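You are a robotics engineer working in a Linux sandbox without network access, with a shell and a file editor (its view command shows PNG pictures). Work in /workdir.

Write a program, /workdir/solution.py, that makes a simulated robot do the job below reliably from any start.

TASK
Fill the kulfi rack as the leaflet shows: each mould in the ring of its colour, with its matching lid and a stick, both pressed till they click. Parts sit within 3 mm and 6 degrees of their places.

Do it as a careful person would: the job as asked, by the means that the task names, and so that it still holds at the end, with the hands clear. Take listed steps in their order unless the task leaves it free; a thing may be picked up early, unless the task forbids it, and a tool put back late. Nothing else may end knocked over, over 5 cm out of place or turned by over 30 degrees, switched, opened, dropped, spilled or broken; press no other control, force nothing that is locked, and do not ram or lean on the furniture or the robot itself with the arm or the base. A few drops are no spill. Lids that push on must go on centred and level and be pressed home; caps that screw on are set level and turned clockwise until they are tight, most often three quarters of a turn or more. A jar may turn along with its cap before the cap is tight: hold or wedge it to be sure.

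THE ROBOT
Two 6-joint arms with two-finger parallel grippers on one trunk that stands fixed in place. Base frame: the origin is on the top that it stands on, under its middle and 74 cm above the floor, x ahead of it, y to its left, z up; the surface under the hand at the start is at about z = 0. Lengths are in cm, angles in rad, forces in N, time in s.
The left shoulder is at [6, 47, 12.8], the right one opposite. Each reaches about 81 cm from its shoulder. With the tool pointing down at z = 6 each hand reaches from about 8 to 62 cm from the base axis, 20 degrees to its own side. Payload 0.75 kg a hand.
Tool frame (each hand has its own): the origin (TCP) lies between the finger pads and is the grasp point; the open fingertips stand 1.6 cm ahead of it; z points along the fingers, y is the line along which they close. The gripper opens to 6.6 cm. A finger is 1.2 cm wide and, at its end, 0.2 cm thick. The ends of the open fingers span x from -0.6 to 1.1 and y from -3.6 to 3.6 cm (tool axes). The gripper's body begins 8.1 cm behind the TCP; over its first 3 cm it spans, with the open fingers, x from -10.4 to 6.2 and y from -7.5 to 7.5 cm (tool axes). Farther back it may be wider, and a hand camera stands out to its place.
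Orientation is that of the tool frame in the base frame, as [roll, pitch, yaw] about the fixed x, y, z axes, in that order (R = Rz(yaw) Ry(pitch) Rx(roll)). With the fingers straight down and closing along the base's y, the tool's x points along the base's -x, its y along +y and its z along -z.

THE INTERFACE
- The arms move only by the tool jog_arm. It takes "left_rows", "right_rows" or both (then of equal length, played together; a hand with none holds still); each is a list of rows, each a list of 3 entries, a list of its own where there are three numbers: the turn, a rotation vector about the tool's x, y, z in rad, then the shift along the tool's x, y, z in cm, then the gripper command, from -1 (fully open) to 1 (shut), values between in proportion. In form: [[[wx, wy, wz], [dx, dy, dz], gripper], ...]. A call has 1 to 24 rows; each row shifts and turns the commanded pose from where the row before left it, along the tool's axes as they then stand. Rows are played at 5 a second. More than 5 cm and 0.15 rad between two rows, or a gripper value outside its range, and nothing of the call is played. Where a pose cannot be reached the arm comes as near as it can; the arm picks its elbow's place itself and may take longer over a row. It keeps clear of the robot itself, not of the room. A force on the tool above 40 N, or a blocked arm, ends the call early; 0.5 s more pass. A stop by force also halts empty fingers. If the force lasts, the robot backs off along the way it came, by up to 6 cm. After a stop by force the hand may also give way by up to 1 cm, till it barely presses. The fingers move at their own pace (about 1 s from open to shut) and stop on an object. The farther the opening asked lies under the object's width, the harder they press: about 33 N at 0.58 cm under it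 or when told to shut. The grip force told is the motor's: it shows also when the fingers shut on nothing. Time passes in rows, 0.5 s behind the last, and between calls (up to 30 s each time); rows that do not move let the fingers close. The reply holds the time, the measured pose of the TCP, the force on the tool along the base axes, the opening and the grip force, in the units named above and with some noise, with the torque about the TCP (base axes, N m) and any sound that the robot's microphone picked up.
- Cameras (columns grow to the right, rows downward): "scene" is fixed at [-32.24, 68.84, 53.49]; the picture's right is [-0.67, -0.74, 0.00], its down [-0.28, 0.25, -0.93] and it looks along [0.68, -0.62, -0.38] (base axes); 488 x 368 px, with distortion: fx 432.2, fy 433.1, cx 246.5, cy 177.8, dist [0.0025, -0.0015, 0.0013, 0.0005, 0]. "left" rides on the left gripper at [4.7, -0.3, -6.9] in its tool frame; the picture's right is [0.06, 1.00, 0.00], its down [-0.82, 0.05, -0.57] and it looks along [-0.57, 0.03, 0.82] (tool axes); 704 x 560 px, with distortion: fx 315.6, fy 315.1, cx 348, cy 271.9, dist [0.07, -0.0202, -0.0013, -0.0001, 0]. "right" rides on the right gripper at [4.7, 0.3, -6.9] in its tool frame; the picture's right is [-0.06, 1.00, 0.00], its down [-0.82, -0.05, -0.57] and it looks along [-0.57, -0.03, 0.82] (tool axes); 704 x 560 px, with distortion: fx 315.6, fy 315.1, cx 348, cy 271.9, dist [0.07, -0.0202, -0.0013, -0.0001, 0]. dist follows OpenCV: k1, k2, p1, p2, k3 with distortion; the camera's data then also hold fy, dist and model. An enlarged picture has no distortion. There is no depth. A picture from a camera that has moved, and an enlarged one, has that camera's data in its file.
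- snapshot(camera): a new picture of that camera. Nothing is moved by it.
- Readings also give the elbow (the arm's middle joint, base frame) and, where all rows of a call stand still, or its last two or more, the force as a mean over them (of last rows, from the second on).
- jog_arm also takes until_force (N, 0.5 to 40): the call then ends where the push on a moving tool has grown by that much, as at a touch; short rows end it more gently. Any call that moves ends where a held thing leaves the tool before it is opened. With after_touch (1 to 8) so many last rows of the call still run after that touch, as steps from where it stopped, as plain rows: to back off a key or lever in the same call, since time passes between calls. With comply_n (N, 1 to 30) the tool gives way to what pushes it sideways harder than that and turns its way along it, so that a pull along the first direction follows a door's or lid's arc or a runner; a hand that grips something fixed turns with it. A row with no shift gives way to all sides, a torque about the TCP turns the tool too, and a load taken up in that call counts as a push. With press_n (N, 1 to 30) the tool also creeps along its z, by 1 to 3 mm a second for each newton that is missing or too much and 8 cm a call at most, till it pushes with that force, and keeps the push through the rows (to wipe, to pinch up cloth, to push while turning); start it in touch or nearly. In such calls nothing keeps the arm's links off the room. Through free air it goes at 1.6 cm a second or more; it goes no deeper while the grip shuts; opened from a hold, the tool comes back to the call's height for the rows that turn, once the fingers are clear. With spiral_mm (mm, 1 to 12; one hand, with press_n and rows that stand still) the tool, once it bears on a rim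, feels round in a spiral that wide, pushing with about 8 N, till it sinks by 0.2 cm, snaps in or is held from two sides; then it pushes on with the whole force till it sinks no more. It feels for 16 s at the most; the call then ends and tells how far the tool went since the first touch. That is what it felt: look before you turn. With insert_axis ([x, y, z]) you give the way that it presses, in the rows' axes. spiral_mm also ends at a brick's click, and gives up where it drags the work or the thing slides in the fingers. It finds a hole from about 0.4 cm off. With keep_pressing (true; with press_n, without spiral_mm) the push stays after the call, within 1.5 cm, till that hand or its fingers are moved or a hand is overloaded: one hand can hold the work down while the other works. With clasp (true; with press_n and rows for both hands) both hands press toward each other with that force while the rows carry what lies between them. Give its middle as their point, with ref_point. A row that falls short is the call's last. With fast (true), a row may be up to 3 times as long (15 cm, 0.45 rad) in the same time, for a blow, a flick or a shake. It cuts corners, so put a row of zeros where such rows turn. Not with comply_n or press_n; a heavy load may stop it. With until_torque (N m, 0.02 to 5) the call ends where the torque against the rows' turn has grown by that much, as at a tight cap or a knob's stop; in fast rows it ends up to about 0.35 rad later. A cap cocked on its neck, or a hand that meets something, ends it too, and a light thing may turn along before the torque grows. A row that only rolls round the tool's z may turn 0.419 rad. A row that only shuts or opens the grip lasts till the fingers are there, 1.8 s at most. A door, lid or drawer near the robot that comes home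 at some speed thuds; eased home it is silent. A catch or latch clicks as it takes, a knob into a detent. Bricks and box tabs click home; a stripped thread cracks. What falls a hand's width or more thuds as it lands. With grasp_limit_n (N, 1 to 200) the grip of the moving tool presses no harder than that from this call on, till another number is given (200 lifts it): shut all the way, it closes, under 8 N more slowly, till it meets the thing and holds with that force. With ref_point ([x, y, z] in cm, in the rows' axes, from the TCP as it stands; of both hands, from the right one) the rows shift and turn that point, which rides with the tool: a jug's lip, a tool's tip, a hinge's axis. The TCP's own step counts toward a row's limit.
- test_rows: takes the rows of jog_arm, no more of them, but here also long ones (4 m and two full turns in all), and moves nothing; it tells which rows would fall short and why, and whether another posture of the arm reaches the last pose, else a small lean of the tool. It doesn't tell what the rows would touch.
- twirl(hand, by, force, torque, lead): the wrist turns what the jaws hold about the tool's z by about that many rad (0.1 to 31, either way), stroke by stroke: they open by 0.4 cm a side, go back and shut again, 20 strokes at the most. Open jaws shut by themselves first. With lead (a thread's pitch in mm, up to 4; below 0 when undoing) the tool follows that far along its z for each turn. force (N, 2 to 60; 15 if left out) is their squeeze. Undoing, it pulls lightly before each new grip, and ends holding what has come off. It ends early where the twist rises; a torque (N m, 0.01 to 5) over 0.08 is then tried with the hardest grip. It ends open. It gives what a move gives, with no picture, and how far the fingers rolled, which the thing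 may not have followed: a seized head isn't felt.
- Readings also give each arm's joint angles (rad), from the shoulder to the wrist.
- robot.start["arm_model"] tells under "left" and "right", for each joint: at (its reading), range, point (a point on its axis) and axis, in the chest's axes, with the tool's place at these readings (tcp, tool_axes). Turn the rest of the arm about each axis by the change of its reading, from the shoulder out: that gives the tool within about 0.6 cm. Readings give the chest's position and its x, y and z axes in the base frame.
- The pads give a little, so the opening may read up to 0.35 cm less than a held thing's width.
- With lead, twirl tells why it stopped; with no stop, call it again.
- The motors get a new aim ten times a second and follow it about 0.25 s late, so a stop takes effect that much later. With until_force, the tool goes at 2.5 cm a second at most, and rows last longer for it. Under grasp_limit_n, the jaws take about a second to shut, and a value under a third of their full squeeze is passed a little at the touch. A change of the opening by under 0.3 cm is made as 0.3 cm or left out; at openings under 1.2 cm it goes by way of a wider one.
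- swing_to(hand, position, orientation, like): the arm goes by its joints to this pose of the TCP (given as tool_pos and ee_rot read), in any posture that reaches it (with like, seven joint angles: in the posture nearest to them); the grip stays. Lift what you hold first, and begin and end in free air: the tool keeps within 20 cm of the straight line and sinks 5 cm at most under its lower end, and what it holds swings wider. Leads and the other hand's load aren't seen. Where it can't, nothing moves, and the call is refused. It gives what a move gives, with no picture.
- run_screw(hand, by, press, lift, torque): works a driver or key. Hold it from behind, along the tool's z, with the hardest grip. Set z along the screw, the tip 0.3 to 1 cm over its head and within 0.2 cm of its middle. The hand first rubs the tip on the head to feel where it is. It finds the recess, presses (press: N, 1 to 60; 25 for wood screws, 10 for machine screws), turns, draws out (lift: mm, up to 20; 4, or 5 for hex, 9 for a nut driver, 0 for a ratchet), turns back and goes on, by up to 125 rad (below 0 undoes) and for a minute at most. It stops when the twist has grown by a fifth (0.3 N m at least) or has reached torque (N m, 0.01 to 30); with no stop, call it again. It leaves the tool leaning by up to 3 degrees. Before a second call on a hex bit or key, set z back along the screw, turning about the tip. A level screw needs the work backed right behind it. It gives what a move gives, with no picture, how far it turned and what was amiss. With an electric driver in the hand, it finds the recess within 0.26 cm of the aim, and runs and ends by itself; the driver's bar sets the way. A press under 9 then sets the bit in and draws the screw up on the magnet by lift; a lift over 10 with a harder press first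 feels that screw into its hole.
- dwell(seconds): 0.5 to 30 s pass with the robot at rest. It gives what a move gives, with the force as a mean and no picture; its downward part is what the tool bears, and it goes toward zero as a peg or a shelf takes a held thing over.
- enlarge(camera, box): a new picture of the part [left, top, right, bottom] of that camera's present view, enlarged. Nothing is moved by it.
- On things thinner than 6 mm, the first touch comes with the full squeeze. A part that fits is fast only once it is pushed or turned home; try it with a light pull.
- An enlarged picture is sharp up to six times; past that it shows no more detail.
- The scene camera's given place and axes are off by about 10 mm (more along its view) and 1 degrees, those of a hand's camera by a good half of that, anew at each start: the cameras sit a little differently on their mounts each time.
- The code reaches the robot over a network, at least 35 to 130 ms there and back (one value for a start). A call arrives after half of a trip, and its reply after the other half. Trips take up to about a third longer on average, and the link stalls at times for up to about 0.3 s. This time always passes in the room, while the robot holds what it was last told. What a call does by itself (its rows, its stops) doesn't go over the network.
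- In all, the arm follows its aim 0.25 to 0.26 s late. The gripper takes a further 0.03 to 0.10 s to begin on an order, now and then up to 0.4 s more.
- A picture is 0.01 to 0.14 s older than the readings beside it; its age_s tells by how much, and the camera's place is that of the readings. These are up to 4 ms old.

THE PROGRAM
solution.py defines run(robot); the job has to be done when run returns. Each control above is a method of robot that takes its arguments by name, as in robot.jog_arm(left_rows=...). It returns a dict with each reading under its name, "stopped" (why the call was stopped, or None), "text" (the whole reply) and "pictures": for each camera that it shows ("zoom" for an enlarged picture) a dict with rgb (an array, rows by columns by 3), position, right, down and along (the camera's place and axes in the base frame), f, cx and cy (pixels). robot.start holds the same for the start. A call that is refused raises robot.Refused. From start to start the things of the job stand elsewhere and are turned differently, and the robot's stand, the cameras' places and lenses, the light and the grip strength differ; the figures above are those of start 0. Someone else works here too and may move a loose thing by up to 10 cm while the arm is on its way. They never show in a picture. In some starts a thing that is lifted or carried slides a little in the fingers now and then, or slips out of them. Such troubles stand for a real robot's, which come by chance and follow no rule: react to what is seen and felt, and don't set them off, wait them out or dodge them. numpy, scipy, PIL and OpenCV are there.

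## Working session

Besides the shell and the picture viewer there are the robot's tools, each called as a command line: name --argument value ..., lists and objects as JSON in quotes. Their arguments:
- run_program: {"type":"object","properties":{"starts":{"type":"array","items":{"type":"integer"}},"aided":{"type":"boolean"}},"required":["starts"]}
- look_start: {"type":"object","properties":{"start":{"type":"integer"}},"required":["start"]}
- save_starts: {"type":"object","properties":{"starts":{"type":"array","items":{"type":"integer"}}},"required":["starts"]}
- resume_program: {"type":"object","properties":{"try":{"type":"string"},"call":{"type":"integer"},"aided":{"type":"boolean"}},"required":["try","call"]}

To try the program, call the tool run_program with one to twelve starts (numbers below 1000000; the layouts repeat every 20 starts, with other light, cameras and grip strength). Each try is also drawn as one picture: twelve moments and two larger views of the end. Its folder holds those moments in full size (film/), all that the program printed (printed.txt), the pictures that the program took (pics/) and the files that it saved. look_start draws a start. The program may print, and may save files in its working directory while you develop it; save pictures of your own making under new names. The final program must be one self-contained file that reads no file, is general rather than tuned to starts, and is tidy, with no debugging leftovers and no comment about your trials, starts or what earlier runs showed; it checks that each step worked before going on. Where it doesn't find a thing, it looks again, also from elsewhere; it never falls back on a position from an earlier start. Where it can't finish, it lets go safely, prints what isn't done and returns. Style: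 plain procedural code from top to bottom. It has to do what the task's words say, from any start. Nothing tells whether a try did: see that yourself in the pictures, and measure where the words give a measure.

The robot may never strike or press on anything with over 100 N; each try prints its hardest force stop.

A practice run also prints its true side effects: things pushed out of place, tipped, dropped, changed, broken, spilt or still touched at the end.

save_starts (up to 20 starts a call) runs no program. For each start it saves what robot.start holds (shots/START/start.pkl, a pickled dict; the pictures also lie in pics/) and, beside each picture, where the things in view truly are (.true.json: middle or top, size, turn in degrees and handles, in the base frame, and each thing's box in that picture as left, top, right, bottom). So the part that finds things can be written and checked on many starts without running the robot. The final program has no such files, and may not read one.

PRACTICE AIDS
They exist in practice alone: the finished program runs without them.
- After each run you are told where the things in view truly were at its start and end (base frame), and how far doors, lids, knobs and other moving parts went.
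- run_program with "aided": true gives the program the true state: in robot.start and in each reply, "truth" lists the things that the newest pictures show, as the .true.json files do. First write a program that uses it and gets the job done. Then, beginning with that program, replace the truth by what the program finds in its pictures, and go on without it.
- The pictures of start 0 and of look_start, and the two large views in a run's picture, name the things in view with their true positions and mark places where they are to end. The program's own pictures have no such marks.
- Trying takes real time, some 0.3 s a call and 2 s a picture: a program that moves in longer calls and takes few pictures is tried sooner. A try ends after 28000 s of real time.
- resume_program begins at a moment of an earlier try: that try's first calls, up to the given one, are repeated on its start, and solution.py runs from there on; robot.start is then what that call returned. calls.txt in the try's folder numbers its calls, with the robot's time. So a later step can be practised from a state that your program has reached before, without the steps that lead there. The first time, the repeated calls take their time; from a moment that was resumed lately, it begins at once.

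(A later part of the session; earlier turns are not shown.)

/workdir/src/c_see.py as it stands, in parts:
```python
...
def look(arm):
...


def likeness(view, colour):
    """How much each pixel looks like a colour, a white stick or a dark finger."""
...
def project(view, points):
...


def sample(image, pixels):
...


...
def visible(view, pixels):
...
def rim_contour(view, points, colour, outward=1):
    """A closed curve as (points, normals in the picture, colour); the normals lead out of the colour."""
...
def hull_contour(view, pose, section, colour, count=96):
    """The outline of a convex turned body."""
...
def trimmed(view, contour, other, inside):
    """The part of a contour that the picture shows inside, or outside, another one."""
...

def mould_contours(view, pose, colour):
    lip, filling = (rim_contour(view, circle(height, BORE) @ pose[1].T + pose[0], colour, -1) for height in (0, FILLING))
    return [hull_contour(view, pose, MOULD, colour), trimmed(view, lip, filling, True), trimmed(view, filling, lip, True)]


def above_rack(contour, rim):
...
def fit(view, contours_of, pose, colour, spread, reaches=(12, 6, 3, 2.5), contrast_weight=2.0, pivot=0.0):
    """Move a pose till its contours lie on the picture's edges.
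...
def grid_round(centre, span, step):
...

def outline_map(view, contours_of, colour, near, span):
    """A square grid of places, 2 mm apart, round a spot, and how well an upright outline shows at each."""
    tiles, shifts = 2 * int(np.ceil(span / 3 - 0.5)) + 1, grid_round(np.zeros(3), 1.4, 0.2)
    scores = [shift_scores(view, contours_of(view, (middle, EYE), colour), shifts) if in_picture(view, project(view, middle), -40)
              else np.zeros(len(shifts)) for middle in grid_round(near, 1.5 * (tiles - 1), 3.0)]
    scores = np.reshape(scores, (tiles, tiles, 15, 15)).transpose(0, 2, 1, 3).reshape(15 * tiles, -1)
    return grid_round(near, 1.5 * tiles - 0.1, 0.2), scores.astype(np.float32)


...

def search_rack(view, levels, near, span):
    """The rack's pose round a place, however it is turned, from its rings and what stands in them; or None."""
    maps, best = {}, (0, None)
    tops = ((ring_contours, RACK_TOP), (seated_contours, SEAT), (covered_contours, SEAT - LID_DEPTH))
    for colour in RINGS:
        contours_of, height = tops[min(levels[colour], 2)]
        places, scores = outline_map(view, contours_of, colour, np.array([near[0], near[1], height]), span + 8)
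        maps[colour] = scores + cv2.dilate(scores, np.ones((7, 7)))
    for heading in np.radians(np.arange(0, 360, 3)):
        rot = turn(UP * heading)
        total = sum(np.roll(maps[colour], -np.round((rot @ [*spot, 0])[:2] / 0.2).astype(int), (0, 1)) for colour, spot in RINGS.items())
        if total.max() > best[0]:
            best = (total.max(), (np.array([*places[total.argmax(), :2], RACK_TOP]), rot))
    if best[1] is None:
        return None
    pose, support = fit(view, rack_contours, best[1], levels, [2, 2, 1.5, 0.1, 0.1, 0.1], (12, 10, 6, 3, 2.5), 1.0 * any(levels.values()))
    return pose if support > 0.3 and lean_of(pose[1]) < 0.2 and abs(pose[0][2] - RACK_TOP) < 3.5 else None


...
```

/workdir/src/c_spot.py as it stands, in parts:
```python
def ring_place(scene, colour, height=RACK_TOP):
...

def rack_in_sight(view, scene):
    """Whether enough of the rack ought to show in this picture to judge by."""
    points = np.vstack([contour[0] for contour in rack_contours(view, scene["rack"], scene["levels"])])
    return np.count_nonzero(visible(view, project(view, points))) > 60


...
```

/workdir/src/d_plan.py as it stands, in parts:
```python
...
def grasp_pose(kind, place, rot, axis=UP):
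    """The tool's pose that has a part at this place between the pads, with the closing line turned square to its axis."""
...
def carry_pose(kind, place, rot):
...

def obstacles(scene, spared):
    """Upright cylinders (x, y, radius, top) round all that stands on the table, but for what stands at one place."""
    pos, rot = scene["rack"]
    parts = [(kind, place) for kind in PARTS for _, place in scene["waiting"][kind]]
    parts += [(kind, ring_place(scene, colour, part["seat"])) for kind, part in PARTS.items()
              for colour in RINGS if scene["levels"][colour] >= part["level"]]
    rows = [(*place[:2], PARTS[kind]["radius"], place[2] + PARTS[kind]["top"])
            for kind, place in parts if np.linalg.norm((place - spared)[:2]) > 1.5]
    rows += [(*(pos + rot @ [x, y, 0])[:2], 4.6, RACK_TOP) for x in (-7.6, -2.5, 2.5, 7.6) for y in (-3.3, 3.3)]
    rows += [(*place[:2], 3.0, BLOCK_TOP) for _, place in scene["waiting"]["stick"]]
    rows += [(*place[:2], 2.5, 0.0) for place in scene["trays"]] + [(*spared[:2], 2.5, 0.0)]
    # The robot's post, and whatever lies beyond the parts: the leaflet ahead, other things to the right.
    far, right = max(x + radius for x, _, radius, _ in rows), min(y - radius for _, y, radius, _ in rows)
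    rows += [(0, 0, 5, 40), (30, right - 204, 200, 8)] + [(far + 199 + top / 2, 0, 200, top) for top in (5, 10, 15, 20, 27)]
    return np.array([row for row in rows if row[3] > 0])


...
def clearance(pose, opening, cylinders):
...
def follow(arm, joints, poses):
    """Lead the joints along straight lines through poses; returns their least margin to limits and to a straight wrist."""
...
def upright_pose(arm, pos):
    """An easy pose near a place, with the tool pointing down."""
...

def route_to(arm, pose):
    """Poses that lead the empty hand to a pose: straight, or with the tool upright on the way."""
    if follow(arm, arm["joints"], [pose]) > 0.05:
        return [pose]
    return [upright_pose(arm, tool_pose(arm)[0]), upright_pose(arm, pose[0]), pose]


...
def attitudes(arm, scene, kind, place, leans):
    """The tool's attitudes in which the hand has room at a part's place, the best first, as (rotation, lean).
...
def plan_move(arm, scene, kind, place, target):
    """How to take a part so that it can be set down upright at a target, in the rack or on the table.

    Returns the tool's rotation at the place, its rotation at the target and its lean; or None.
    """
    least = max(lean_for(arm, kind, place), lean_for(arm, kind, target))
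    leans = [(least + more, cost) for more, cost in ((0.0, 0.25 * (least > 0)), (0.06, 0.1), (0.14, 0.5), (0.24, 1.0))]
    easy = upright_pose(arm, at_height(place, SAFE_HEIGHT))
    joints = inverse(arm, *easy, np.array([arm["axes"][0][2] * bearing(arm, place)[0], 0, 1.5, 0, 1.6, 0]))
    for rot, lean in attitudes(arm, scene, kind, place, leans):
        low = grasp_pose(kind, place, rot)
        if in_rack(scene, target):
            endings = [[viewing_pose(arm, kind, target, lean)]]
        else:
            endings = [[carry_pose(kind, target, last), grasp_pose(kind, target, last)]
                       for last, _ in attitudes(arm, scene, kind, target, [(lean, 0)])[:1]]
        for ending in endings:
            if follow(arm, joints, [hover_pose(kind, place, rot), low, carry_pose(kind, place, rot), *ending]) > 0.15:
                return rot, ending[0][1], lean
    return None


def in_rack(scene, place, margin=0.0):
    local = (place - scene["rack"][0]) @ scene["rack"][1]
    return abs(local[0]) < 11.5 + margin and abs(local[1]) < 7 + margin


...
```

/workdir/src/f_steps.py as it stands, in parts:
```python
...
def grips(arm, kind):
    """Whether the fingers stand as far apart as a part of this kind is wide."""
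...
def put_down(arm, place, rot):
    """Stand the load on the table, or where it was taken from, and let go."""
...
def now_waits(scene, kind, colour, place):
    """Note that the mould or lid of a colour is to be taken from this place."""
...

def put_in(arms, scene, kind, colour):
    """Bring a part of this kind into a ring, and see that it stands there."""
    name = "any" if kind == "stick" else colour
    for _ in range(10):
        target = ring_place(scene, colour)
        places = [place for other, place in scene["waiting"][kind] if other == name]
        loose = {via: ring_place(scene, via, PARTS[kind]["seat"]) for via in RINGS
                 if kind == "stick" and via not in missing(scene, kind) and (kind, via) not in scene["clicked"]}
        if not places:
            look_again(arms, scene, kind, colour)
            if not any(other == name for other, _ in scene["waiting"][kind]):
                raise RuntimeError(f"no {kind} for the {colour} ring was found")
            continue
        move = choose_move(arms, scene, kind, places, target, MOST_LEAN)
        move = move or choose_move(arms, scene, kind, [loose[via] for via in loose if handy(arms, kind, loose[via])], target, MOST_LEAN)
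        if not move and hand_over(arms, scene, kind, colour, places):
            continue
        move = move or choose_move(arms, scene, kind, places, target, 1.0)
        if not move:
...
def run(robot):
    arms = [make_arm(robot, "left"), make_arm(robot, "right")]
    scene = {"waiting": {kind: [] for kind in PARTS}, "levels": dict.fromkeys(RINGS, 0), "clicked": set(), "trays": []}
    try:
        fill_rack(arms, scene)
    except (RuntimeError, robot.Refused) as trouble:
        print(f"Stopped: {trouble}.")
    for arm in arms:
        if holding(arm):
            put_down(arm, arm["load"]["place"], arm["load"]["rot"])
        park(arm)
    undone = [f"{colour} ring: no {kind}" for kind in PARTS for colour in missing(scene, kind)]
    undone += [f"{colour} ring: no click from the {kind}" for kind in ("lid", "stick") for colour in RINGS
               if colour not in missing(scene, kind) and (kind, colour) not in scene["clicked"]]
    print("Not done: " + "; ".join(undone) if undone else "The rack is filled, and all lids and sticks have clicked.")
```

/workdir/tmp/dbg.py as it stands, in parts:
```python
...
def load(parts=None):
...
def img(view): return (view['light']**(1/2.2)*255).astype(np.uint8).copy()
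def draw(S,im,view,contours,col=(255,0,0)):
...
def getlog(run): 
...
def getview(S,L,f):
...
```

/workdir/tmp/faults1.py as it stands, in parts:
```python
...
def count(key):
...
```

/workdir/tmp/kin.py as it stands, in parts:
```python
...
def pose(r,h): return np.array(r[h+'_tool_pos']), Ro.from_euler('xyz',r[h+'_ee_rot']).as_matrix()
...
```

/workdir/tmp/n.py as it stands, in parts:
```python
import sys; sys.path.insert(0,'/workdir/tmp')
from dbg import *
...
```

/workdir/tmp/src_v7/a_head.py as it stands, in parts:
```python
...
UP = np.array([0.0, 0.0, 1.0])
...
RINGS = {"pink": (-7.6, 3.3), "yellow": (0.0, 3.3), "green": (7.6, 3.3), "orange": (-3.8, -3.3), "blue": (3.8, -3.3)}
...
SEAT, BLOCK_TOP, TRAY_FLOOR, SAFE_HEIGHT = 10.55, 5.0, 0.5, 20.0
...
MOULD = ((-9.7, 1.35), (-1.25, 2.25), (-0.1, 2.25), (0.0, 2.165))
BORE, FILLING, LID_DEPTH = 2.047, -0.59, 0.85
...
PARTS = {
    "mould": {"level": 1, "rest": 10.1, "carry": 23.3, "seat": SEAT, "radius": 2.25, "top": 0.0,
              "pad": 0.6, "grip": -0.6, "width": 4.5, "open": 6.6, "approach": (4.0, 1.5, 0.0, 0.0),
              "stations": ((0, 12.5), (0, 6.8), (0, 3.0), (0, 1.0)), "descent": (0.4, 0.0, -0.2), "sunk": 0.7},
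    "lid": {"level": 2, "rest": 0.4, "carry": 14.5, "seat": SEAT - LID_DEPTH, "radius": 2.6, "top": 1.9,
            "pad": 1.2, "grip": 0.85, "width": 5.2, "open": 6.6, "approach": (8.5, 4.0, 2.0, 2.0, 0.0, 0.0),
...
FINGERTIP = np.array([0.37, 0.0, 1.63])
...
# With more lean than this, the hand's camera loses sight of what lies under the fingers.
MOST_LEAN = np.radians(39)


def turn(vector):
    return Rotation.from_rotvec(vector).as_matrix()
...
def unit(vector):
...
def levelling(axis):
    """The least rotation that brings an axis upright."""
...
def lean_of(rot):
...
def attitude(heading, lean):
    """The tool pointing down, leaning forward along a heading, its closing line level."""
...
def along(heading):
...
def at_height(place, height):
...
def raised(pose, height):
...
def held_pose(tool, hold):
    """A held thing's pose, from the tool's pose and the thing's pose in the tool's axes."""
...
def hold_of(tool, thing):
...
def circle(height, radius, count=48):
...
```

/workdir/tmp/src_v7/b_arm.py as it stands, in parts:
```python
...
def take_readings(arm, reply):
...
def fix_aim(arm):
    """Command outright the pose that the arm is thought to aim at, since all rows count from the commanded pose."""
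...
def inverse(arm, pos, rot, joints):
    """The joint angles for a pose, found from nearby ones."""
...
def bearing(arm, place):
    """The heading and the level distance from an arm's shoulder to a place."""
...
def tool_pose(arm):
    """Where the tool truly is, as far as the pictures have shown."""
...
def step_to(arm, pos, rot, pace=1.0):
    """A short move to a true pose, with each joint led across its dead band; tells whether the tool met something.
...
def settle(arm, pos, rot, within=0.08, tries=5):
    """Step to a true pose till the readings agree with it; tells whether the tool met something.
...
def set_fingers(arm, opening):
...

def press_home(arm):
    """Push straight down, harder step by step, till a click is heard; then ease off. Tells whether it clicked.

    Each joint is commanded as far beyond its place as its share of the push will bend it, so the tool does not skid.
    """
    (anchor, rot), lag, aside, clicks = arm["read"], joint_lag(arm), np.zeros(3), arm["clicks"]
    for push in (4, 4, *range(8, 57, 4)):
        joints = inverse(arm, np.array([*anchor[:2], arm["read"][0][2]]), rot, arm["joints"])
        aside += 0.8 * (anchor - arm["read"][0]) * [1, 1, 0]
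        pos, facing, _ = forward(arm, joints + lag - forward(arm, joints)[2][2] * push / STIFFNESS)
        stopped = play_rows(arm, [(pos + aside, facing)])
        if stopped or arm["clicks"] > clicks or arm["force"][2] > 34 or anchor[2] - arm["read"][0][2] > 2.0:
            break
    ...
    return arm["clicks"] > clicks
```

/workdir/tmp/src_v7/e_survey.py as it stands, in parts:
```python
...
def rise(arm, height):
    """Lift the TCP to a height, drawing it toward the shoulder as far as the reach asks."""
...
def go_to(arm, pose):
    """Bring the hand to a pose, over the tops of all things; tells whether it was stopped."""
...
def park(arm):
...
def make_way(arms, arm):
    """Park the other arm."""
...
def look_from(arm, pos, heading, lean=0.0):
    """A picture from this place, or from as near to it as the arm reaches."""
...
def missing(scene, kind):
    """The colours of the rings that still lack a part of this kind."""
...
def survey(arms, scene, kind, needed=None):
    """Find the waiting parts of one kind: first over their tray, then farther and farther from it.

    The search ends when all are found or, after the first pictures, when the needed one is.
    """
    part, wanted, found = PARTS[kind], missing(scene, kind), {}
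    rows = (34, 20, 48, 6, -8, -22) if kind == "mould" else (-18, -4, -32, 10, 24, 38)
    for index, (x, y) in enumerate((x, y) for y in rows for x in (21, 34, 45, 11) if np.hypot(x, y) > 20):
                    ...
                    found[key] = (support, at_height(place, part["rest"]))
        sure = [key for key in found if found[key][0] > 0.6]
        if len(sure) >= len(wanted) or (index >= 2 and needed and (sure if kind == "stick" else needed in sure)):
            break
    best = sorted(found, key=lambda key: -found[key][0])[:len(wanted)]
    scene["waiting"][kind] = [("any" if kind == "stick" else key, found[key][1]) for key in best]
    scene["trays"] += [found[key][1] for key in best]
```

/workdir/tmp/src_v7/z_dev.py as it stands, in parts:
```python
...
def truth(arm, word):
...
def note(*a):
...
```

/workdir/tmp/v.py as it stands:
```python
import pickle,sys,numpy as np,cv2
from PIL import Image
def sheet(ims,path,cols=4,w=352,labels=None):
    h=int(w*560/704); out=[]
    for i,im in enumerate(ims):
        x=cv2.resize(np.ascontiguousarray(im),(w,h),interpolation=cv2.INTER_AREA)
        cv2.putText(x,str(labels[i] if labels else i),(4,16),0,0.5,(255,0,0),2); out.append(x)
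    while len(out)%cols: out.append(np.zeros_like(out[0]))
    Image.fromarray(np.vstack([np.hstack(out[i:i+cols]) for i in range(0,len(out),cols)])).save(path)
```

```bash
cd /workdir; python3 tmp/n.py 030_start316 137 148 "orange k" all | cut -c1-220 | head -24; python3 tmp/n.py 030_start317 166 182 "blue k" all | cut -c1-220 | head -30; python3 - <<'E'
import sys; sys.path.insert(0,'/workdir/tmp')
from dbg import *
for r,ns in (('030_start316',(142,143)),('030_start317',(171,172,173))):
    L=getlog(r)
    for n,name,k,rep,w in L['calls']:
        if n in ns: print(n,rep['text'][:700].replace('\n',' | '))
E
```

```text
137 snap ['close_in', 'take'] mould_[32.84 30.8   9.92][-1.  1.]:0.78 mould_[32.84 30.8   9.92][-1.  1.]:0.78
      T [('orm', [33.0, 31.0, 5.3], 0)]
138 l 2 [33.21 30.56 10.09] [ 1. -0.  3.] 6.59   ['step_to', 'settle']
139 snap ['close_in', 'take'] mould_[32.8  30.86  9.97][-1.  1.]:0.82 mould_[32.8  30.86  9.97][-1.  1.]:0.82
      T [('orm', [33.0, 31.0, 5.3], 0)]
140 l 1 [33.04 30.75 10.06] [ 5. -3. -2.] 6.59   ['step_to', 'settle']
141 l 1 [33.16 30.71 10.13] [ 6. -4.  0.] 6.59   ['step_to', 'settle']
142 l 2 [33.14 30.68 10.13] [ 4. -3.  0.] 4.4   ['set_fingers', 'take']
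143 l 4 [33.28 30.65 15.6 ] [-0.  1. -1.] 0.0 stopped in row 4 (le  ['step_to', 'lift']
144 l 2 [33.2 30.6 15.6] [-1. -0. -0.] 5.51   ['set_fingers', 'let_go']
145 l 4 [33.37 30.58 20.2 ] [ 0. -1. -4.] 5.51   ['step_to', 'withdraw'] RESULT put in mould orange False
146 l 5 [21.22 33.97 27.41] [ 3. -2.  2.] 5.51   ['travel', 'go_to']
147 dwell
148 snap ['look_from', 'survey'] mould_[32.64 30.58 10.16][-0.  0.]:0.87
      T [('orm', [32.9, 31.2, 5.3], 0)]
166 l 4 [30.63 46.84 11.46] [0. 0. 3.] 6.6   ['step_to', 'settle']
167 snap ['close_in', 'take'] mould_[30.34 46.77 10.11][ 2. -0.]:0.87 mould_[30.34 46.77 10.11][ 2. -0.]:0.87
      T [('blm', [30.4, 46.6, 5.3], 0)]
168 l 2 [30.67 46.82  9.91] [1. 1. 3.] 6.6   ['step_to', 'settle']
169 snap ['close_in', 'take'] mould_[30.39 46.76 10.12][2. 0.]:0.92 mould_[30.39 46.76 10.12][2. 0.]:0.92
      T [('blm', [30.4, 46.6, 5.3], 0)]
170 l 1 [30.78 46.73  9.94] [-5.  0. -2.] 6.6   ['step_to', 'settle']
171 l 2 [30.78 46.7   9.95] [-4.  1. -1.] 4.34   ['set_fingers', 'take']
172 l 4 [30.79 46.68 15.16] [ 1.  1. -6.] 4.34   ['step_to', 'lift']
173 l 3 [30.66 46.64 22.99] [ 1. -0.  2.] 0.0 stopped in row 3 (le  ['travel', 'lift']
174 l 2 [30.66 46.66 22.99] [-1. -0.  0.] 5.51   ['set_fingers', 'let_go']
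175 l 4 [30.81 46.64 27.49] [-4.  0. -3.] 5.51   ['step_to', 'withdraw'] RESULT put in mould blue False
176 l 5 [21.11 34.   27.06] [ 2. -2.  4.] 5.51   ['travel', 'go_to']
177 dwell
178 snap ['look_from', 'survey'] mould_[22.45 17.64 10.08][ 1. -1.]:0.32
      T [('blm', [37.9, 54.8, 2.6], 95)]
179 l 4 [33.65 34.1  27.13] [-4.  2. -3.] 5.51   ['travel', 'go_to']
180 dwell
181 snap ['look_from', 'survey'] mould_[35.52 52.08 10.2 ][-0. -0.]:0.22
      T [('blm', [37.9, 54.8, 2.6], 95)]
182 l 3 [44.85 34.04 27.45] [-7.  2. -5.] 5.51   ['travel', 'go_to']
142 t: 155.6 | left_tool_pos: [33.14, 30.68, 10.13] | left_ee_rot: [-3.091, -0.03, 2.587] | left_force: [3.6, -3.0, 0.2] | left_mean force: [5.29, -2.52, 0.02] | left_torque: [0.03, 0.07, -0.01] | left_gripper_width: 4.4 | left_finger_force: 32.7 | left_joint angles: [0.51, -0.026, 0.0, 2.04, 0.054, 1.161, -0.068] | left_elbow: [10.49, 44.5, 42.89] | right_tool_pos: [24.07, -41.79, 24.78] | right_ee_rot: [-3.119, 0.023, -3.121] | right_force: [2.9, 1.7, 1.7] | right_mean force: [3.59, 1.58, 1.93] | right_torque: [0.0, -0.2, 0.03] | right_gripper_width: 6.59 | right_finger_force: 0.1 | right_joint angles: [0.312, -0.574, 0.0, 2.026, -0.028, 1.674, 0.288] | right_elbow: [-4.71, -50.49, 41.21] | left joints allow a turn about the tool'
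143 t: 157.5 | left_tool_pos: [33.28, 30.65, 15.6] | left_ee_rot: [-3.094, -0.035, 2.588] | left_force: [-0.2, 0.6, -1.1] | left_torque: [-0.03, -0.12, 0.01] | left_gripper_width: 0.0 | left_finger_force: 24.1 | left_joint angles: [0.511, -0.08, 0.0, 1.908, 0.047, 1.351, -0.052] | left_elbow: [9.12, 45.3, 43.2] | right_tool_pos: [24.07, -41.79, 24.78] | right_ee_rot: [-3.119, 0.023, -3.121] | right_force: [-1.2, 0.4, -0.7] | right_torque: [-0.01, -0.15, 0.0] | right_gripper_width: 6.59 | right_finger_force: 0.1 | right_joint angles: [0.312, -0.574, 0.0, 2.026, -0.028, 1.674, 0.286] | right_elbow: [-4.71, -50.49, 41.21] | left joints allow a turn about the tool's z of: [2.967, -2.967] | chest position: [-0.01, -0.01, 12.79] | chest a
171 t: 183.1 | left_tool_pos: [30.78, 46.7, 9.95] | left_ee_rot: [3.112, 0.009, -3.14] | left_force: [-3.8, 1.2, -0.9] | left_mean force: [-3.53, 0.25, -0.03] | left_torque: [0.04, -0.19, -0.06] | left_gripper_width: 4.34 | left_finger_force: 33.7 | left_joint angles: [0.037, -0.269, 0.0, 2.302, -0.033, 1.101, 0.052] | left_elbow: [3.8, 47.11, 43.31] | right_tool_pos: [24.1, -41.9, 24.68] | right_ee_rot: [-3.136, -0.001, -3.115] | right_force: [3.6, 1.1, 1.6] | right_mean force: [3.75, 1.26, 1.86] | right_torque: [-0.05, -0.17, -0.02] | right_gripper_width: 6.6 | right_finger_force: 0.1 | right_joint angles: [0.279, -0.564, 0.0, 2.023, -0.003, 1.684, 0.251] | right_elbow: [-4.6, -50.01, 41.39] | left joints allow a turn about the to
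172 t: 184.5 | left_tool_pos: [30.79, 46.68, 15.16] | left_ee_rot: [3.112, -0.002, 3.138] | left_force: [1.3, 0.6, -5.8] | left_torque: [0.06, -0.14, -0.01] | left_gripper_width: 4.34 | left_finger_force: 33.0 | left_joint angles: [0.037, -0.328, 0.0, 2.169, -0.03, 1.306, 0.04] | left_elbow: [1.99, 47.1, 43.08] | right_tool_pos: [24.1, -41.9, 24.68] | right_ee_rot: [-3.136, -0.001, -3.115] | right_force: [3.6, 1.3, 1.8] | right_torque: [-0.04, -0.17, -0.03] | right_gripper_width: 6.6 | right_finger_force: 0.1 | right_joint angles: [0.279, -0.564, 0.0, 2.023, -0.003, 1.684, 0.251] | right_elbow: [-4.6, -50.01, 41.39] | left joints allow a turn about the tool's z of: [2.967, -2.967] | chest position: [0.0, 0.01, 12.8] | chest axes: [[
173 t: 186.3 | left_tool_pos: [30.66, 46.64, 22.99] | left_ee_rot: [3.112, -0.014, -3.134] | left_force: [0.6, -0.3, 2.0] | left_torque: [0.03, 0.18, 0.04] | left_gripper_width: 0.0 | left_finger_force: 26.0 | left_joint angles: [0.038, -0.361, 0.0, 1.932, -0.03, 1.587, 0.044] | left_elbow: [1.0, 47.19, 42.99] | right_tool_pos: [24.1, -41.9, 24.68] | right_ee_rot: [-3.136, -0.001, -3.115] | right_force: [-0.5, -0.1, -1.1] | right_torque: [-0.04, -0.06, 0.0] | right_gripper_width: 6.6 | right_finger_force: 0.0 | right_joint angles: [0.279, -0.564, 0.0, 2.023, -0.003, 1.684, 0.251] | right_elbow: [-4.6, -50.01, 41.39] | left joints allow a turn about the tool's z of: [2.967, -2.967] | chest position: [0.0, 0.01, 12.8] | chest axes: [[
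```

```bash
cd /workdir; python3 - <<'E'
def rep(p,a,b):
    s=open(p).read(); assert s.count(a)==1,(p,a); open(p,'w').write(s.replace(a,b))
rep('src/c_see.py','''def mould_contours(view, pose, colour):
    lip, filling = (rim_contour(view, circle(height, BORE) @ pose[1].T + pose[0], colour, -1) for height in (0, FILLING))
    return [hull_contour(view, pose, MOULD, colour), trimmed(view, lip, filling, True), trimmed(view, filling, lip, True)]
''','''def mould_contours(view, pose, colour):
    lip, filling = (rim_contour(view, circle(height, BORE) @ pose[1].T + pose[0], colour, -1) for height in (0, FILLING))
    inner = [trimmed(view, lip, filling, True), trimmed(view, filling, lip, True)]
    return [hull_contour(view, pose, MOULD, colour)] + (inner if (view["camera"][0] - pose[0]) @ pose[1][:, 2] > 0 else [])
''')
rep('src/c_see.py','''def search_rack(''','''def fit_lying(view, colour, pose):
    return fit(view, mould_contours, pose, colour, [1, 1, 1, 0.1, 0.1, 1e-4], (20, 12, 6, 3, 2.5), 2.0, MOULD[0][0] / 2)


def search_lying(view, colour, near, span):
    """A mould that lies on its side round a place, as (pose, support), from the long patch of colour that it makes."""
    places, cells = (square(grid_round(centre, reach, 0.4)) for centre, reach in ((at_height(near, 2.2), span), (np.zeros(3), 7.2)))
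    pixels, patches = project(view, places), []
    plan = sample(likeness(view, colour), pixels) * visible(view, pixels)
    for heading in np.radians(np.arange(0, 180, 10)):
        ahead, aside = np.abs(cells @ along(heading)), np.abs(cells @ along(heading + np.pi / 2))
        inside, around = (ahead < 4.6) & (aside < 1.6), (ahead < 7) & (aside < 4) & ((ahead > 5.6) | (aside > 2.8))
        scores = cv2.filter2D(plan, -1, inside / inside.sum() - around / around.sum())
        patches.append((scores.max(), heading, places.reshape(-1, 3)[scores.argmax()]))
    _, heading, middle = max(patches)
    axes = [unit(along(heading + swing + flip) + 0.1 * UP) for swing in (0, -0.2, 0.2) for flip in (0, np.pi)]
    found = [fit_lying(view, colour, (middle - axis * MOULD[0][0] / 2, levelling(axis).T)) for axis in axes]
    return max(found, key=lambda item: item[1])


def search_rack(''')
rep('src/c_see.py','''def outline_map(''','''def square(grid):
    return grid.reshape(int(np.sqrt(len(grid))), -1, 3)


def outline_map(''')
E
cat > tmp/t54.py <<'E'
import sys; sys.path.insert(0,'/workdir/tmp')
from dbg import *
S=load(); L=getlog(sys.argv[1]); colours=sys.argv[2].split(','); a,b=int(sys.argv[3]),int(sys.argv[4]); ims=[]; ids=[]
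for i in L['views']:
    fs=[f for f in L['fits'] if f['id']==i]
    if not a<=i<=b: continue
    view=getview(S,L,fs[0] if fs else i); im=img(view)
    for c in colours:
        t=time.time(); pose,sup=S['search_lying'](view,c,view['tool'][0]+[5,0,0],20)
        print(i,c,round(sup,2),pose[0]-4.85*pose[1][:,2],pose[1][:,2],round(time.time()-t,2))
        if sup>0.3: draw(S,im,view,S['mould_contours'](view,pose,c))
    ims.append(im); ids.append(i)
sheet(ims[:8],'/workdir/tmp/a.png',cols=4,w=450,labels=ids[:8])
E
python3 tmp/t54.py 030_start317 blue 176 245 | head -30
```

```text
178 blue 0.14 [26.07 13.84  2.86] [-0.99 -0.05  0.15] 0.24
181 blue 0.89 [37.35 55.26  2.32] [ 0.48  0.88 -0.02] 0.22
184 blue 0.2 [57.96 17.13  4.63] [ 0.78 -0.63 -0.01] 0.08
187 blue 0.1 [14.45 46.22  1.61] [-0.09  0.99  0.06] 0.09
190 blue 0.15 [23.07 12.49  2.23] [0.16 0.98 0.08] 0.09
193 blue 0.22 [60.38 20.66  3.51] [0.98 0.17 0.06] 0.1
196 blue 0.15 [55.1  -0.39  2.65] [ 0.21 -0.97  0.1 ] 0.12
199 blue 0.29 [24.84 12.4   2.57] [0.35 0.93 0.11] 0.1
202 blue 0.95 [37.4  55.23  1.32] [0.42 0.91 0.03] 0.1
205 blue 0.94 [36.98 54.9   2.4 ] [ 0.47  0.88 -0.03] 0.1
208 blue 0.35 [38.5  57.13  2.48] [0.47 0.88 0.05] 0.11
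211 blue 0.91 [37.7  55.42  0.71] [0.32 0.94 0.1 ] 0.1
214 blue 0.18 [22.32 16.11  1.33] [ 1.   -0.04  0.08] 0.1
217 blue 0.18 [58.85  3.77  2.89] [-1.   -0.07 -0.01] 0.11
220 blue 0.34 [33.6  -7.72  2.81] [0.09 0.98 0.2 ] 0.11
224 blue 0.23 [30.53 -6.5   0.6 ] [0.98 0.17 0.06] 0.1
227 blue 0.22 [58.76  4.56  2.21] [-1.    0.01  0.08] 0.11
230 blue 0.28 [33.88 -7.75  1.63] [0.11 0.99 0.12] 0.1
233 blue 0.08 [29.55 -0.85  2.73] [-0.2   0.98  0.09] 0.08
236 blue 0.19 [32.82 -8.76  1.96] [0.14 0.99 0.11] 0.09
239 blue 0.0 [ 44.56 -13.58   2.2 ] [0.17 0.98 0.1 ] 0.08
242 blue 0.12 [36.29 -7.37  2.58] [-0.99  0.02  0.12] 0.1
```

```bash
cd /workdir; cat > tmp/x1.py <<'E'
def resume(arms, scene):
    arm = arms[0]; robot = arm["robot"]
    for a in arms:
        take_readings(a, robot.start); a["aim"] = a["read"]; a["parked"] = a is arms[1]
    arm["opening"] = 6.6; fix_aim(arm)
    view = look_from(arm, np.array([33., 50, 22]), 0)
    pose, sup = search_lying(view, "blue", np.array([38., 50, 0]), 18); print("lying", pose[0], pose[1][:, 2], sup)
    for force in FORCES:
        u = pose[1][:, 2]; heading = np.arctan2(u[1], u[0]); rot = attitude(heading, 0)
        go_to(arm, grasp_pose("mould", pose[0] + UP * 14, rot, u))
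        for h in (7, 3, 0):
            pose, sup = fit_lying(look(arm), "blue", pose); u = pose[1][:, 2]; print("lying", pose[0], u, round(sup, 2))
            settle(arm, *grasp_pose("mould", pose[0] + UP * h, rot, u), 0.1 + 0.04 * h)
        truth(arm, "blue k")
        arm["opening"] = 0
        r = robot.jog_arm(left_rows=[[[0, 0, 0], [0, 0, 0], 1]] * 2, grasp_limit_n=force); take_readings(arm, r); print("closed", arm["width"], r["left_finger_force"])
        r = robot.dwell(seconds=0.5); print("closed", r["left_gripper_width"], r["left_finger_force"])
        pos, rot = tool_pose(arm); level = unit(u * [1, 1, 0])
        for e in np.radians([20, 40, 60, 75, 90]):
            step_to(arm, pos - level * 9 * (1 - np.cos(e)) + UP * (9 * np.sin(e) + 1.35 * np.cos(e) - 2.0 + 0.5), rot, pace=1.0)
            print(round(np.degrees(e)), tool_pose(arm)[0], arm["width"], arm["force"], end=" "); truth(arm, "blue k")
        step_to(arm, *raised(tool_pose(arm), 3)); truth(arm, "blue k")
        for k in range(3):
            r = robot.dwell(seconds=1.5); print(r["left_gripper_width"], r["left_finger_force"], end=" "); truth(arm, "blue k")
        r = robot.jog_arm(left_rows=[[[0, 0, 0], [0, 0, 0], 1]] * 2, grasp_limit_n=200); take_readings(arm, r); print("closed", arm["width"], r["left_finger_force"]); truth(arm, "blue k")
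FORCES = [2]
E
python3 tmp/build.py dev 030_start317 surveyed tmp/x1.py
```

```text
resume at call 43
```

resume_program --try "030_start317" --call 176 --aided true

```text
start 317: the program ran to its end; ended at 223 s after 36 calls; force stops 0; side effects: kulfi mould blue is still touched; picture: runs/031_start317/film.png
truly, at the start (base frame, cm): kulfi rack middle [26.8, 10.9, 2.8], turned 177.0 degrees; pink kulfi mould middle [24.6, 37.0, 5.3], turned -100.0 degrees; yellow kulfi mould middle [39.2, 45.1, 5.3], turned -100.0 degrees; green kulfi mould middle [41.4, 34.1, 5.3], turned -100.0 degrees; orange kulfi mould middle [33.0, 35.5, 5.3], turned -100.0 degrees; blue kulfi mould middle [30.4, 46.6, 5.3], turned -100.0 degrees; pink mould lid middle [37.4, -12.8, 1.2], turned -95.0 degrees; kulfi stick middle [22.7, -18.3, 4.9], turned -95.0 degrees; yellow mould lid middle [24.8, -5.1, 1.2], turned -95.0 degrees; kulfi stick middle [27.5, -18.7, 4.9], turned -95.0 degrees; green mould lid middle [28.5, -11.9, 1.2], turned -95.0 degrees; kulfi stick middle [32.3, -19.2, 4.9], turned -95.0 degrees; orange mould lid middle [42.3, -6.8, 1.2], turned -95.0 degrees; kulfi stick middle [37.1, -19.7, 4.9], turned -95.0 degrees; blue mould lid middle [33.6, -6.0, 1.2], turned -95.0 degrees; kulfi stick middle [41.9, -20.1, 4.9], turned -95.0 degrees
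truly, at the end (base frame, cm): kulfi rack middle [26.8, 10.9, 2.8], turned 177.0 degrees; pink kulfi mould middle [34.2, 7.2, 5.8], turned -127.0 degrees; yellow kulfi mould middle [26.6, 7.7, 5.8], turned -160.0 degrees; green kulfi mould middle [19.1, 8.0, 5.8], turned -150.0 degrees; orange kulfi mould middle [30.7, 14.1, 5.8], turned -130.0 degrees; blue kulfi mould middle [34.0, 47.7, 9.3], turned -17.0 degrees; pink mould lid middle [37.4, -12.8, 1.2], turned -95.0 degrees; kulfi stick middle [22.7, -18.3, 4.9], turned -95.0 degrees; kulfi stick middle [27.5, -18.7, 4.9], turned -95.0 degrees; green mould lid middle [28.5, -11.9, 1.2], turned -95.0 degrees; kulfi stick middle [32.3, -19.2, 4.9], turned -95.0 degrees; orange mould lid middle [42.3, -6.8, 1.2], turned -95.0 degrees; blue mould lid middle [33.6, -6.0, 1.2], turned -95.0 degrees; kulfi stick middle [41.9, -20.1, 4.9], turned -95.0 degrees; steel mould tray middle [33.9, 40.9, 0.7], turned -100.0 degrees; teal t-shirt middle [36.1, -40.2, 3.2], its own corners (two of the hem, then the upper outer ends) [[36.5, -48.1, 0.1], [35.7, -40.9, 0.1], [45.9, -35.3, 0.1], [28.4, -45.7, 0.1]], the middle of its top edge [38.3, -31.8, 0.5], 20% lying open
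lying [39.46 59.12  2.08] [ 0.47  0.88 -0.06] 0.9896907216494846
lying [39.55 58.85  2.05] [ 0.48  0.87 -0.15] 0.91
lying [39.86 58.83  2.01] [ 0.48  0.86 -0.17] 0.89
lying [40.06 58.9   2.01] [ 0.48  0.86 -0.16] 0.79
  truth [('mould', [37.9, 54.8, 2.6], 95)]
closed 4.34 4.8
closed 4.34 3.4
20 [39.77 58.19  5.26] 4.34 [ 0.7  0.7 -5. ]   truth [('mould', [37.6, 54.3, 3.8], 74)]
40 [38.79 56.74  7.93] 4.34 [ 5.7  1.7 -2.8]   truth [('mould', [37.0, 53.2, 4.8], 52)]
60 [37.55 54.7   9.58] 4.34 [ 6.2  1.2 -2. ]   truth [('mould', [36.0, 51.6, 5.7], 40)]
75 [36.51 52.81 10.18] 4.34 [ 6.4  2.  -1.7]   truth [('mould', [35.0, 49.8, 6.2], 38)]
90 [35.4  50.74 10.14] 4.34 [ 6.4  1.  -1.2]   truth [('mould', [33.9, 47.7, 6.1], 38)]
  truth [('mould', [34.0, 47.7, 9.2], 37)]
4.34 2.7   truth [('mould', [34.0, 47.7, 9.2], 37)]
4.34 3.1   truth [('mould', [34.0, 47.7, 9.2], 37)]
4.34 3.1   truth [('mould', [34.0, 47.7, 9.2], 37)]
closed 4.3 31.9
  truth [('mould', [34.0, 47.7, 9.3], 37)]
cpu 1 calls 79
```

```bash
cd /workdir; python3 - <<'E'
def rep(p,a,b):
    s=open(p).read(); assert s.count(a)==1,(p,a); open(p,'w').write(s.replace(a,b))
rep('src/a_head.py','''MOST_LEAN = np.radians(39)
''','''MOST_LEAN = np.radians(39)
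# Limits on the grip, in N: one that bears a mould but lets it swing, and one that is no limit.
PINCH, FULL_GRIP = 1.5, 200
''')
rep('src/b_arm.py','''def press_home(''','''def squeeze(arm, limit):
    """Shut the fingers with no more than this force, from now on."""
    arm["opening"] = 0.0
    take_readings(arm, arm["robot"].jog_arm(**{arm["side"] + "_rows": [[[0, 0, 0], [0, 0, 0], 1.0]] * 2}, grasp_limit_n=limit))


def press_home(''')
rep('src/c_spot.py','''def rack_in_sight(''','''def spot_swung(view, colour):
    """The hold of a mould that has swung round its rim between the pads, by whatever angle."""
    (pos, rot), part = view["tool"], PARTS["mould"]
    pads = pos + rot @ [FINGERTIP[0], 0, part["pad"]]
    axes = [rot @ turn([0, swing, 0]) @ -UP for swing in np.arange(-1.5, 1.55, 0.1)]
    found = [fit(view, mould_contours, (pads - part["grip"] * axis, levelling(axis).T), colour, [0.4, 0.4, 0.4, 0.07, 0.07, 1e-4],
                 pivot=part["grip"]) for axis in axes]
    pose, support = max(found, key=lambda item: item[1])
    note("swung", support, np.degrees(lean_of(pose[1])))
    return hold_of(view["tool"], pose)


def rack_in_sight(''')
rep('src/d_plan.py','''def obstacles(scene, spared):''','''def fallen_points(scene):
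    """Points along the axes of the moulds that lie on their sides."""
    return [pos - rot[:, 2] * length for pos, rot in scene["fallen"].values() for length in (1.0, 4.5, 8.0)]


def obstacles(scene, spared):''')
rep('src/d_plan.py','''    rows += [(*place[:2], 3.0, BLOCK_TOP)''','''    rows += [(*point[:2], 2.3, point[2] + 2.3) for point in fallen_points(scene)]
    rows += [(*place[:2], 3.0, BLOCK_TOP)''')
rep('src/d_plan.py','''    easy = upright_pose(arm, at_height(place, SAFE_HEIGHT))
    joints = inverse(arm, *easy, np.array([arm["axes"][0][2] * bearing(arm, place)[0], 0, 1.5, 0, 1.6, 0]))
    for rot, lean in attitudes(''','''    joints = easy_joints(arm, place)
    for rot, lean in attitudes(''')
rep('src/d_plan.py','''def route_to(''','''def easy_joints(arm, place):
    """The joint angles for an easy pose over a place."""
    guess = np.array([arm["axes"][0][2] * bearing(arm, place)[0], 0, 1.5, 0, 1.6, 0])
    return inverse(arm, *upright_pose(arm, at_height(place, SAFE_HEIGHT)), guess)


def route_to(''')
rep('src/d_plan.py','''def in_rack(''','''def plan_pinch(arm, scene, pose):
    """The tool's rotation for taking a fallen mould by its rim, or None if there is no room.

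    The hand leans, if at all, away from the mould's foot, and the camera is best on the foot's side.
    """
    rim, axis = pose[0], pose[1][:, 2]
    heading, cylinders, options = np.arctan2(axis[1], axis[0]), obstacles(scene, rim), []
    for lean in (0.0, 0.15, 0.3, 0.45, 0.6):
        for rot, cost in ((attitude(heading, -lean), 0.0), (attitude(heading + np.pi, lean), 0.7)):
            low = grasp_pose("mould", rim, rot, axis)
            room = min(clearance(raised(low, height), PARTS["mould"]["open"], cylinders) for height in (0, 2, 4))
            if room > -0.3 and follow(arm, easy_joints(arm, rim), [raised(low, 16), low]) > 0.1:
                options.append((min(room, 2.0) - cost - abs(lean - 0.2), rot))
    return max(options, key=lambda option: option[0])[1] if options else None


def free_places(scene):
    """The places where moulds have stood and that are free now, the roomiest first."""
    others = [place for _, place in scene["waiting"]["mould"]] + fallen_points(scene) + [scene["rack"][0]]
    places = [place for place in scene["trays"] if place[2] == PARTS["mould"]["rest"]]
    rooms = [min(np.linalg.norm((place - other)[:2]) for other in others) for place in places]
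    return [places[index] for index in np.argsort(rooms)[::-1] if rooms[index] > 6]


def in_rack(''')
rep('src/e_survey.py','''    part, wanted, found = PARTS[kind], missing(scene, kind), {}
''','''    part, wanted, found, fallen = PARTS[kind], missing(scene, kind), {}, {}
''')
rep('src/e_survey.py','''        sure = [key for key in found if found[key][0] > 0.6]
''','''        sure = [key for key in found if found[key][0] > 0.6]
        for colour in [colour for colour in wanted if kind == "mould" and colour not in sure]:
            (rim, rot), support = search_lying(view, colour, np.array([x + 5, y, 0]), 20)
            if support > fallen.get(colour, [0.6])[0] and lean_of(rot) > 0.6 and 0 < rim[2] < 9:
                fallen[colour] = (support, (rim, rot))
        fallen = {colour: fallen[colour] for colour in fallen if colour not in sure}
        sure += list(fallen)
''')
rep('src/e_survey.py','''    best = sorted(found, key=lambda key: -found[key][0])[:len(wanted)]
''','''    best = sorted((key for key in found if key not in fallen), key=lambda key: -found[key][0])[:len(wanted)]
    scene["fallen"] = {colour: pose for colour, (_, pose) in fallen.items()}
''')
rep('src/e_survey.py','''    """Find the waiting parts of one kind: first over their tray, then farther and farther from it.
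''','''    """Find the waiting parts of one kind, and fallen moulds: first over their tray, then farther and farther from it.
''')
rep('src/f_steps.py','''def put_in(arms, scene, kind, colour):''','''def pinch(arm, colour, pose, rot):
    """Take a fallen mould lightly by its rim, so that it swings nearly upright as it is lifted; tells whether the hand has it."""
    arm["opening"], back = PARTS["mould"]["open"], rot[:, 2] * [1, 1, 0]
    if go_to(arm, grasp_pose("mould", at_height(pose[0], SAFE_HEIGHT) - 10 * back, rot, pose[1][:, 2])):
        return False
    for height in (10.0, 6.0, 3.5, 3.5, 0.0):
        settle(arm, *grasp_pose("mould", pose[0] + height * (UP - back), rot, pose[1][:, 2]), 0.1 + 0.04 * height)
        pose, support = fit_lying(look(arm), colour, pose)
        note("lying", support)
        if support < 0.4:
            return False
    settle(arm, *grasp_pose("mould", pose[0], rot, pose[1][:, 2]), 0.1)
    squeeze(arm, PINCH)
    step_to(arm, *raised(tool_pose(arm), 12.0 - tool_pose(arm)[0][2]))
    squeeze(arm, FULL_GRIP)
    if not grips(arm, "mould"):
        set_fingers(arm, PARTS["mould"]["open"])
    return grips(arm, "mould")


def stand_up(arms, scene, colour):
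    """Stand a fallen mould on its foot again, in a free place."""
    arm, pose = arms[0], scene["fallen"].pop(colour)
    rot = plan_pinch(arm, scene, pose)
    if rot is None:
        raise RuntimeError(f"the {colour} mould has fallen where the hand cannot get at it")
    make_way(arms, arm)
    if not pinch(arm, colour, pose, rot):
        note("RESULT pinch", colour, False)
        return
    rise(arm, PARTS["mould"]["carry"])
    hold = spot_swung(look(arm), colour)
    lean, here = np.arctan2(-hold[1][0, 2], -hold[1][2, 2]), at_height(pose[0], PARTS["mould"]["rest"] - TRAY_FLOOR)
    upright = levelling(held_pose(tool_pose(arm), hold)[1][:, 2]) @ tool_pose(arm)[1]
    options = ((place, rot) for place in free_places(scene) + [here] for rot, _ in attitudes(arm, scene, "mould", place, [(lean, 0)])
               if follow(arm, arm["joints"], [carry_pose("mould", place, rot), grasp_pose("mould", place, rot)]) > 0.1)
    place, rot = next(options, (here, upright))
    arm["load"] = {"kind": "mould", "colour": colour, "hold": hold, "support": 0.0, "place": place, "rot": rot, "lean": lean}
    note("RESULT stand", colour, np.degrees(lean), place, False)
    put_down(arm, place, rot)
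    now_waits(scene, "mould", colour, place)


def put_in(arms, scene, kind, colour):''')
rep('src/f_steps.py','''    for _ in range(10):
        target = ring_place(scene, colour)
''','''    for _ in range(14):
        if colour in scene["fallen"]:
            stand_up(arms, scene, colour)
        target = ring_place(scene, colour)
''')
rep('src/f_steps.py','''            if not any(other == name for other, _ in scene["waiting"][kind]):''','''            if colour not in scene["fallen"] and not any(other == name for other, _ in scene["waiting"][kind]):''')
rep('src/f_steps.py','''    scene = {"waiting": {kind: [] for kind in PARTS}, "levels": dict.fromkeys(RINGS, 0), "clicked": set(), "trays": []}''',
'''    scene = {"waiting": {kind: [] for kind in PARTS}, "fallen": {}, "trays": [], "levels": dict.fromkeys(RINGS, 0), "clicked": set()}''')
E
cat > tmp/x2.py <<'E'
def resume(arms, scene):
    arm = arms[0]; robot = arm["robot"]; scene["fallen"] = {}
    for a in arms:
        take_readings(a, robot.start); a["aim"] = a["read"]; a["parked"] = a is arms[1]
    arm["opening"] = 6.6; fix_aim(arm)
    for c in ("pink", "yellow", "green", "orange"): scene["levels"][c] = 1
    scene["waiting"]["mould"] = []
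    put_in(arms, scene, "mould", "blue"); park(arm)
E
python3 tmp/build.py dev 030_start317 surveyed tmp/x2.py
```

```text
resume at call 43
```

resume_program --try "030_start317" --call 176 --aided true

```text
start 317: the program ran to its end; ended at 260 s after 65 calls; force stops 0; side effects: none; picture: runs/032_start317/film.png
truly, at the start (base frame, cm): kulfi rack middle [26.8, 10.9, 2.8], turned 177.0 degrees; pink kulfi mould middle [24.6, 37.0, 5.3], turned -100.0 degrees; yellow kulfi mould middle [39.2, 45.1, 5.3], turned -100.0 degrees; green kulfi mould middle [41.4, 34.1, 5.3], turned -100.0 degrees; orange kulfi mould middle [33.0, 35.5, 5.3], turned -100.0 degrees; blue kulfi mould middle [30.4, 46.6, 5.3], turned -100.0 degrees; pink mould lid middle [37.4, -12.8, 1.2], turned -95.0 degrees; kulfi stick middle [22.7, -18.3, 4.9], turned -95.0 degrees; yellow mould lid middle [24.8, -5.1, 1.2], turned -95.0 degrees; kulfi stick middle [27.5, -18.7, 4.9], turned -95.0 degrees; green mould lid middle [28.5, -11.9, 1.2], turned -95.0 degrees; kulfi stick middle [32.3, -19.2, 4.9], turned -95.0 degrees; orange mould lid middle [42.3, -6.8, 1.2], turned -95.0 degrees; kulfi stick middle [37.1, -19.7, 4.9], turned -95.0 degrees; blue mould lid middle [33.6, -6.0, 1.2], turned -95.0 degrees; kulfi stick middle [41.9, -20.1, 4.9], turned -95.0 degrees
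truly, at the end (base frame, cm): kulfi rack middle [26.8, 10.9, 2.8], turned 177.0 degrees; pink kulfi mould middle [34.2, 7.2, 5.8], turned -127.0 degrees; yellow kulfi mould middle [26.6, 7.7, 5.8], turned -160.0 degrees; green kulfi mould middle [19.1, 8.0, 5.8], turned -150.0 degrees; orange kulfi mould middle [30.7, 14.1, 5.8], turned -130.0 degrees; blue kulfi mould middle [23.1, 14.4, 5.8], turned -136.0 degrees; pink mould lid middle [37.4, -12.8, 1.2], turned -95.0 degrees; kulfi stick middle [22.7, -18.3, 4.9], turned -95.0 degrees; yellow mould lid middle [24.8, -5.1, 1.2], turned -95.0 degrees; kulfi stick middle [27.5, -18.7, 4.9], turned -95.0 degrees; green mould lid middle [28.5, -11.9, 1.2], turned -95.0 degrees; kulfi stick middle [32.3, -19.2, 4.9], turned -95.0 degrees; orange mould lid middle [42.3, -6.8, 1.2], turned -95.0 degrees; kulfi stick middle [37.1, -19.7, 4.9], turned -95.0 degrees; blue mould lid middle [33.6, -6.0, 1.2], turned -95.0 degrees; kulfi stick middle [41.9, -20.1, 4.9], turned -95.0 degrees
68 RESULT stand blue -0.43237602579991924 [38.92 45.53 10.1 ] False
cpu 4 calls 108
```

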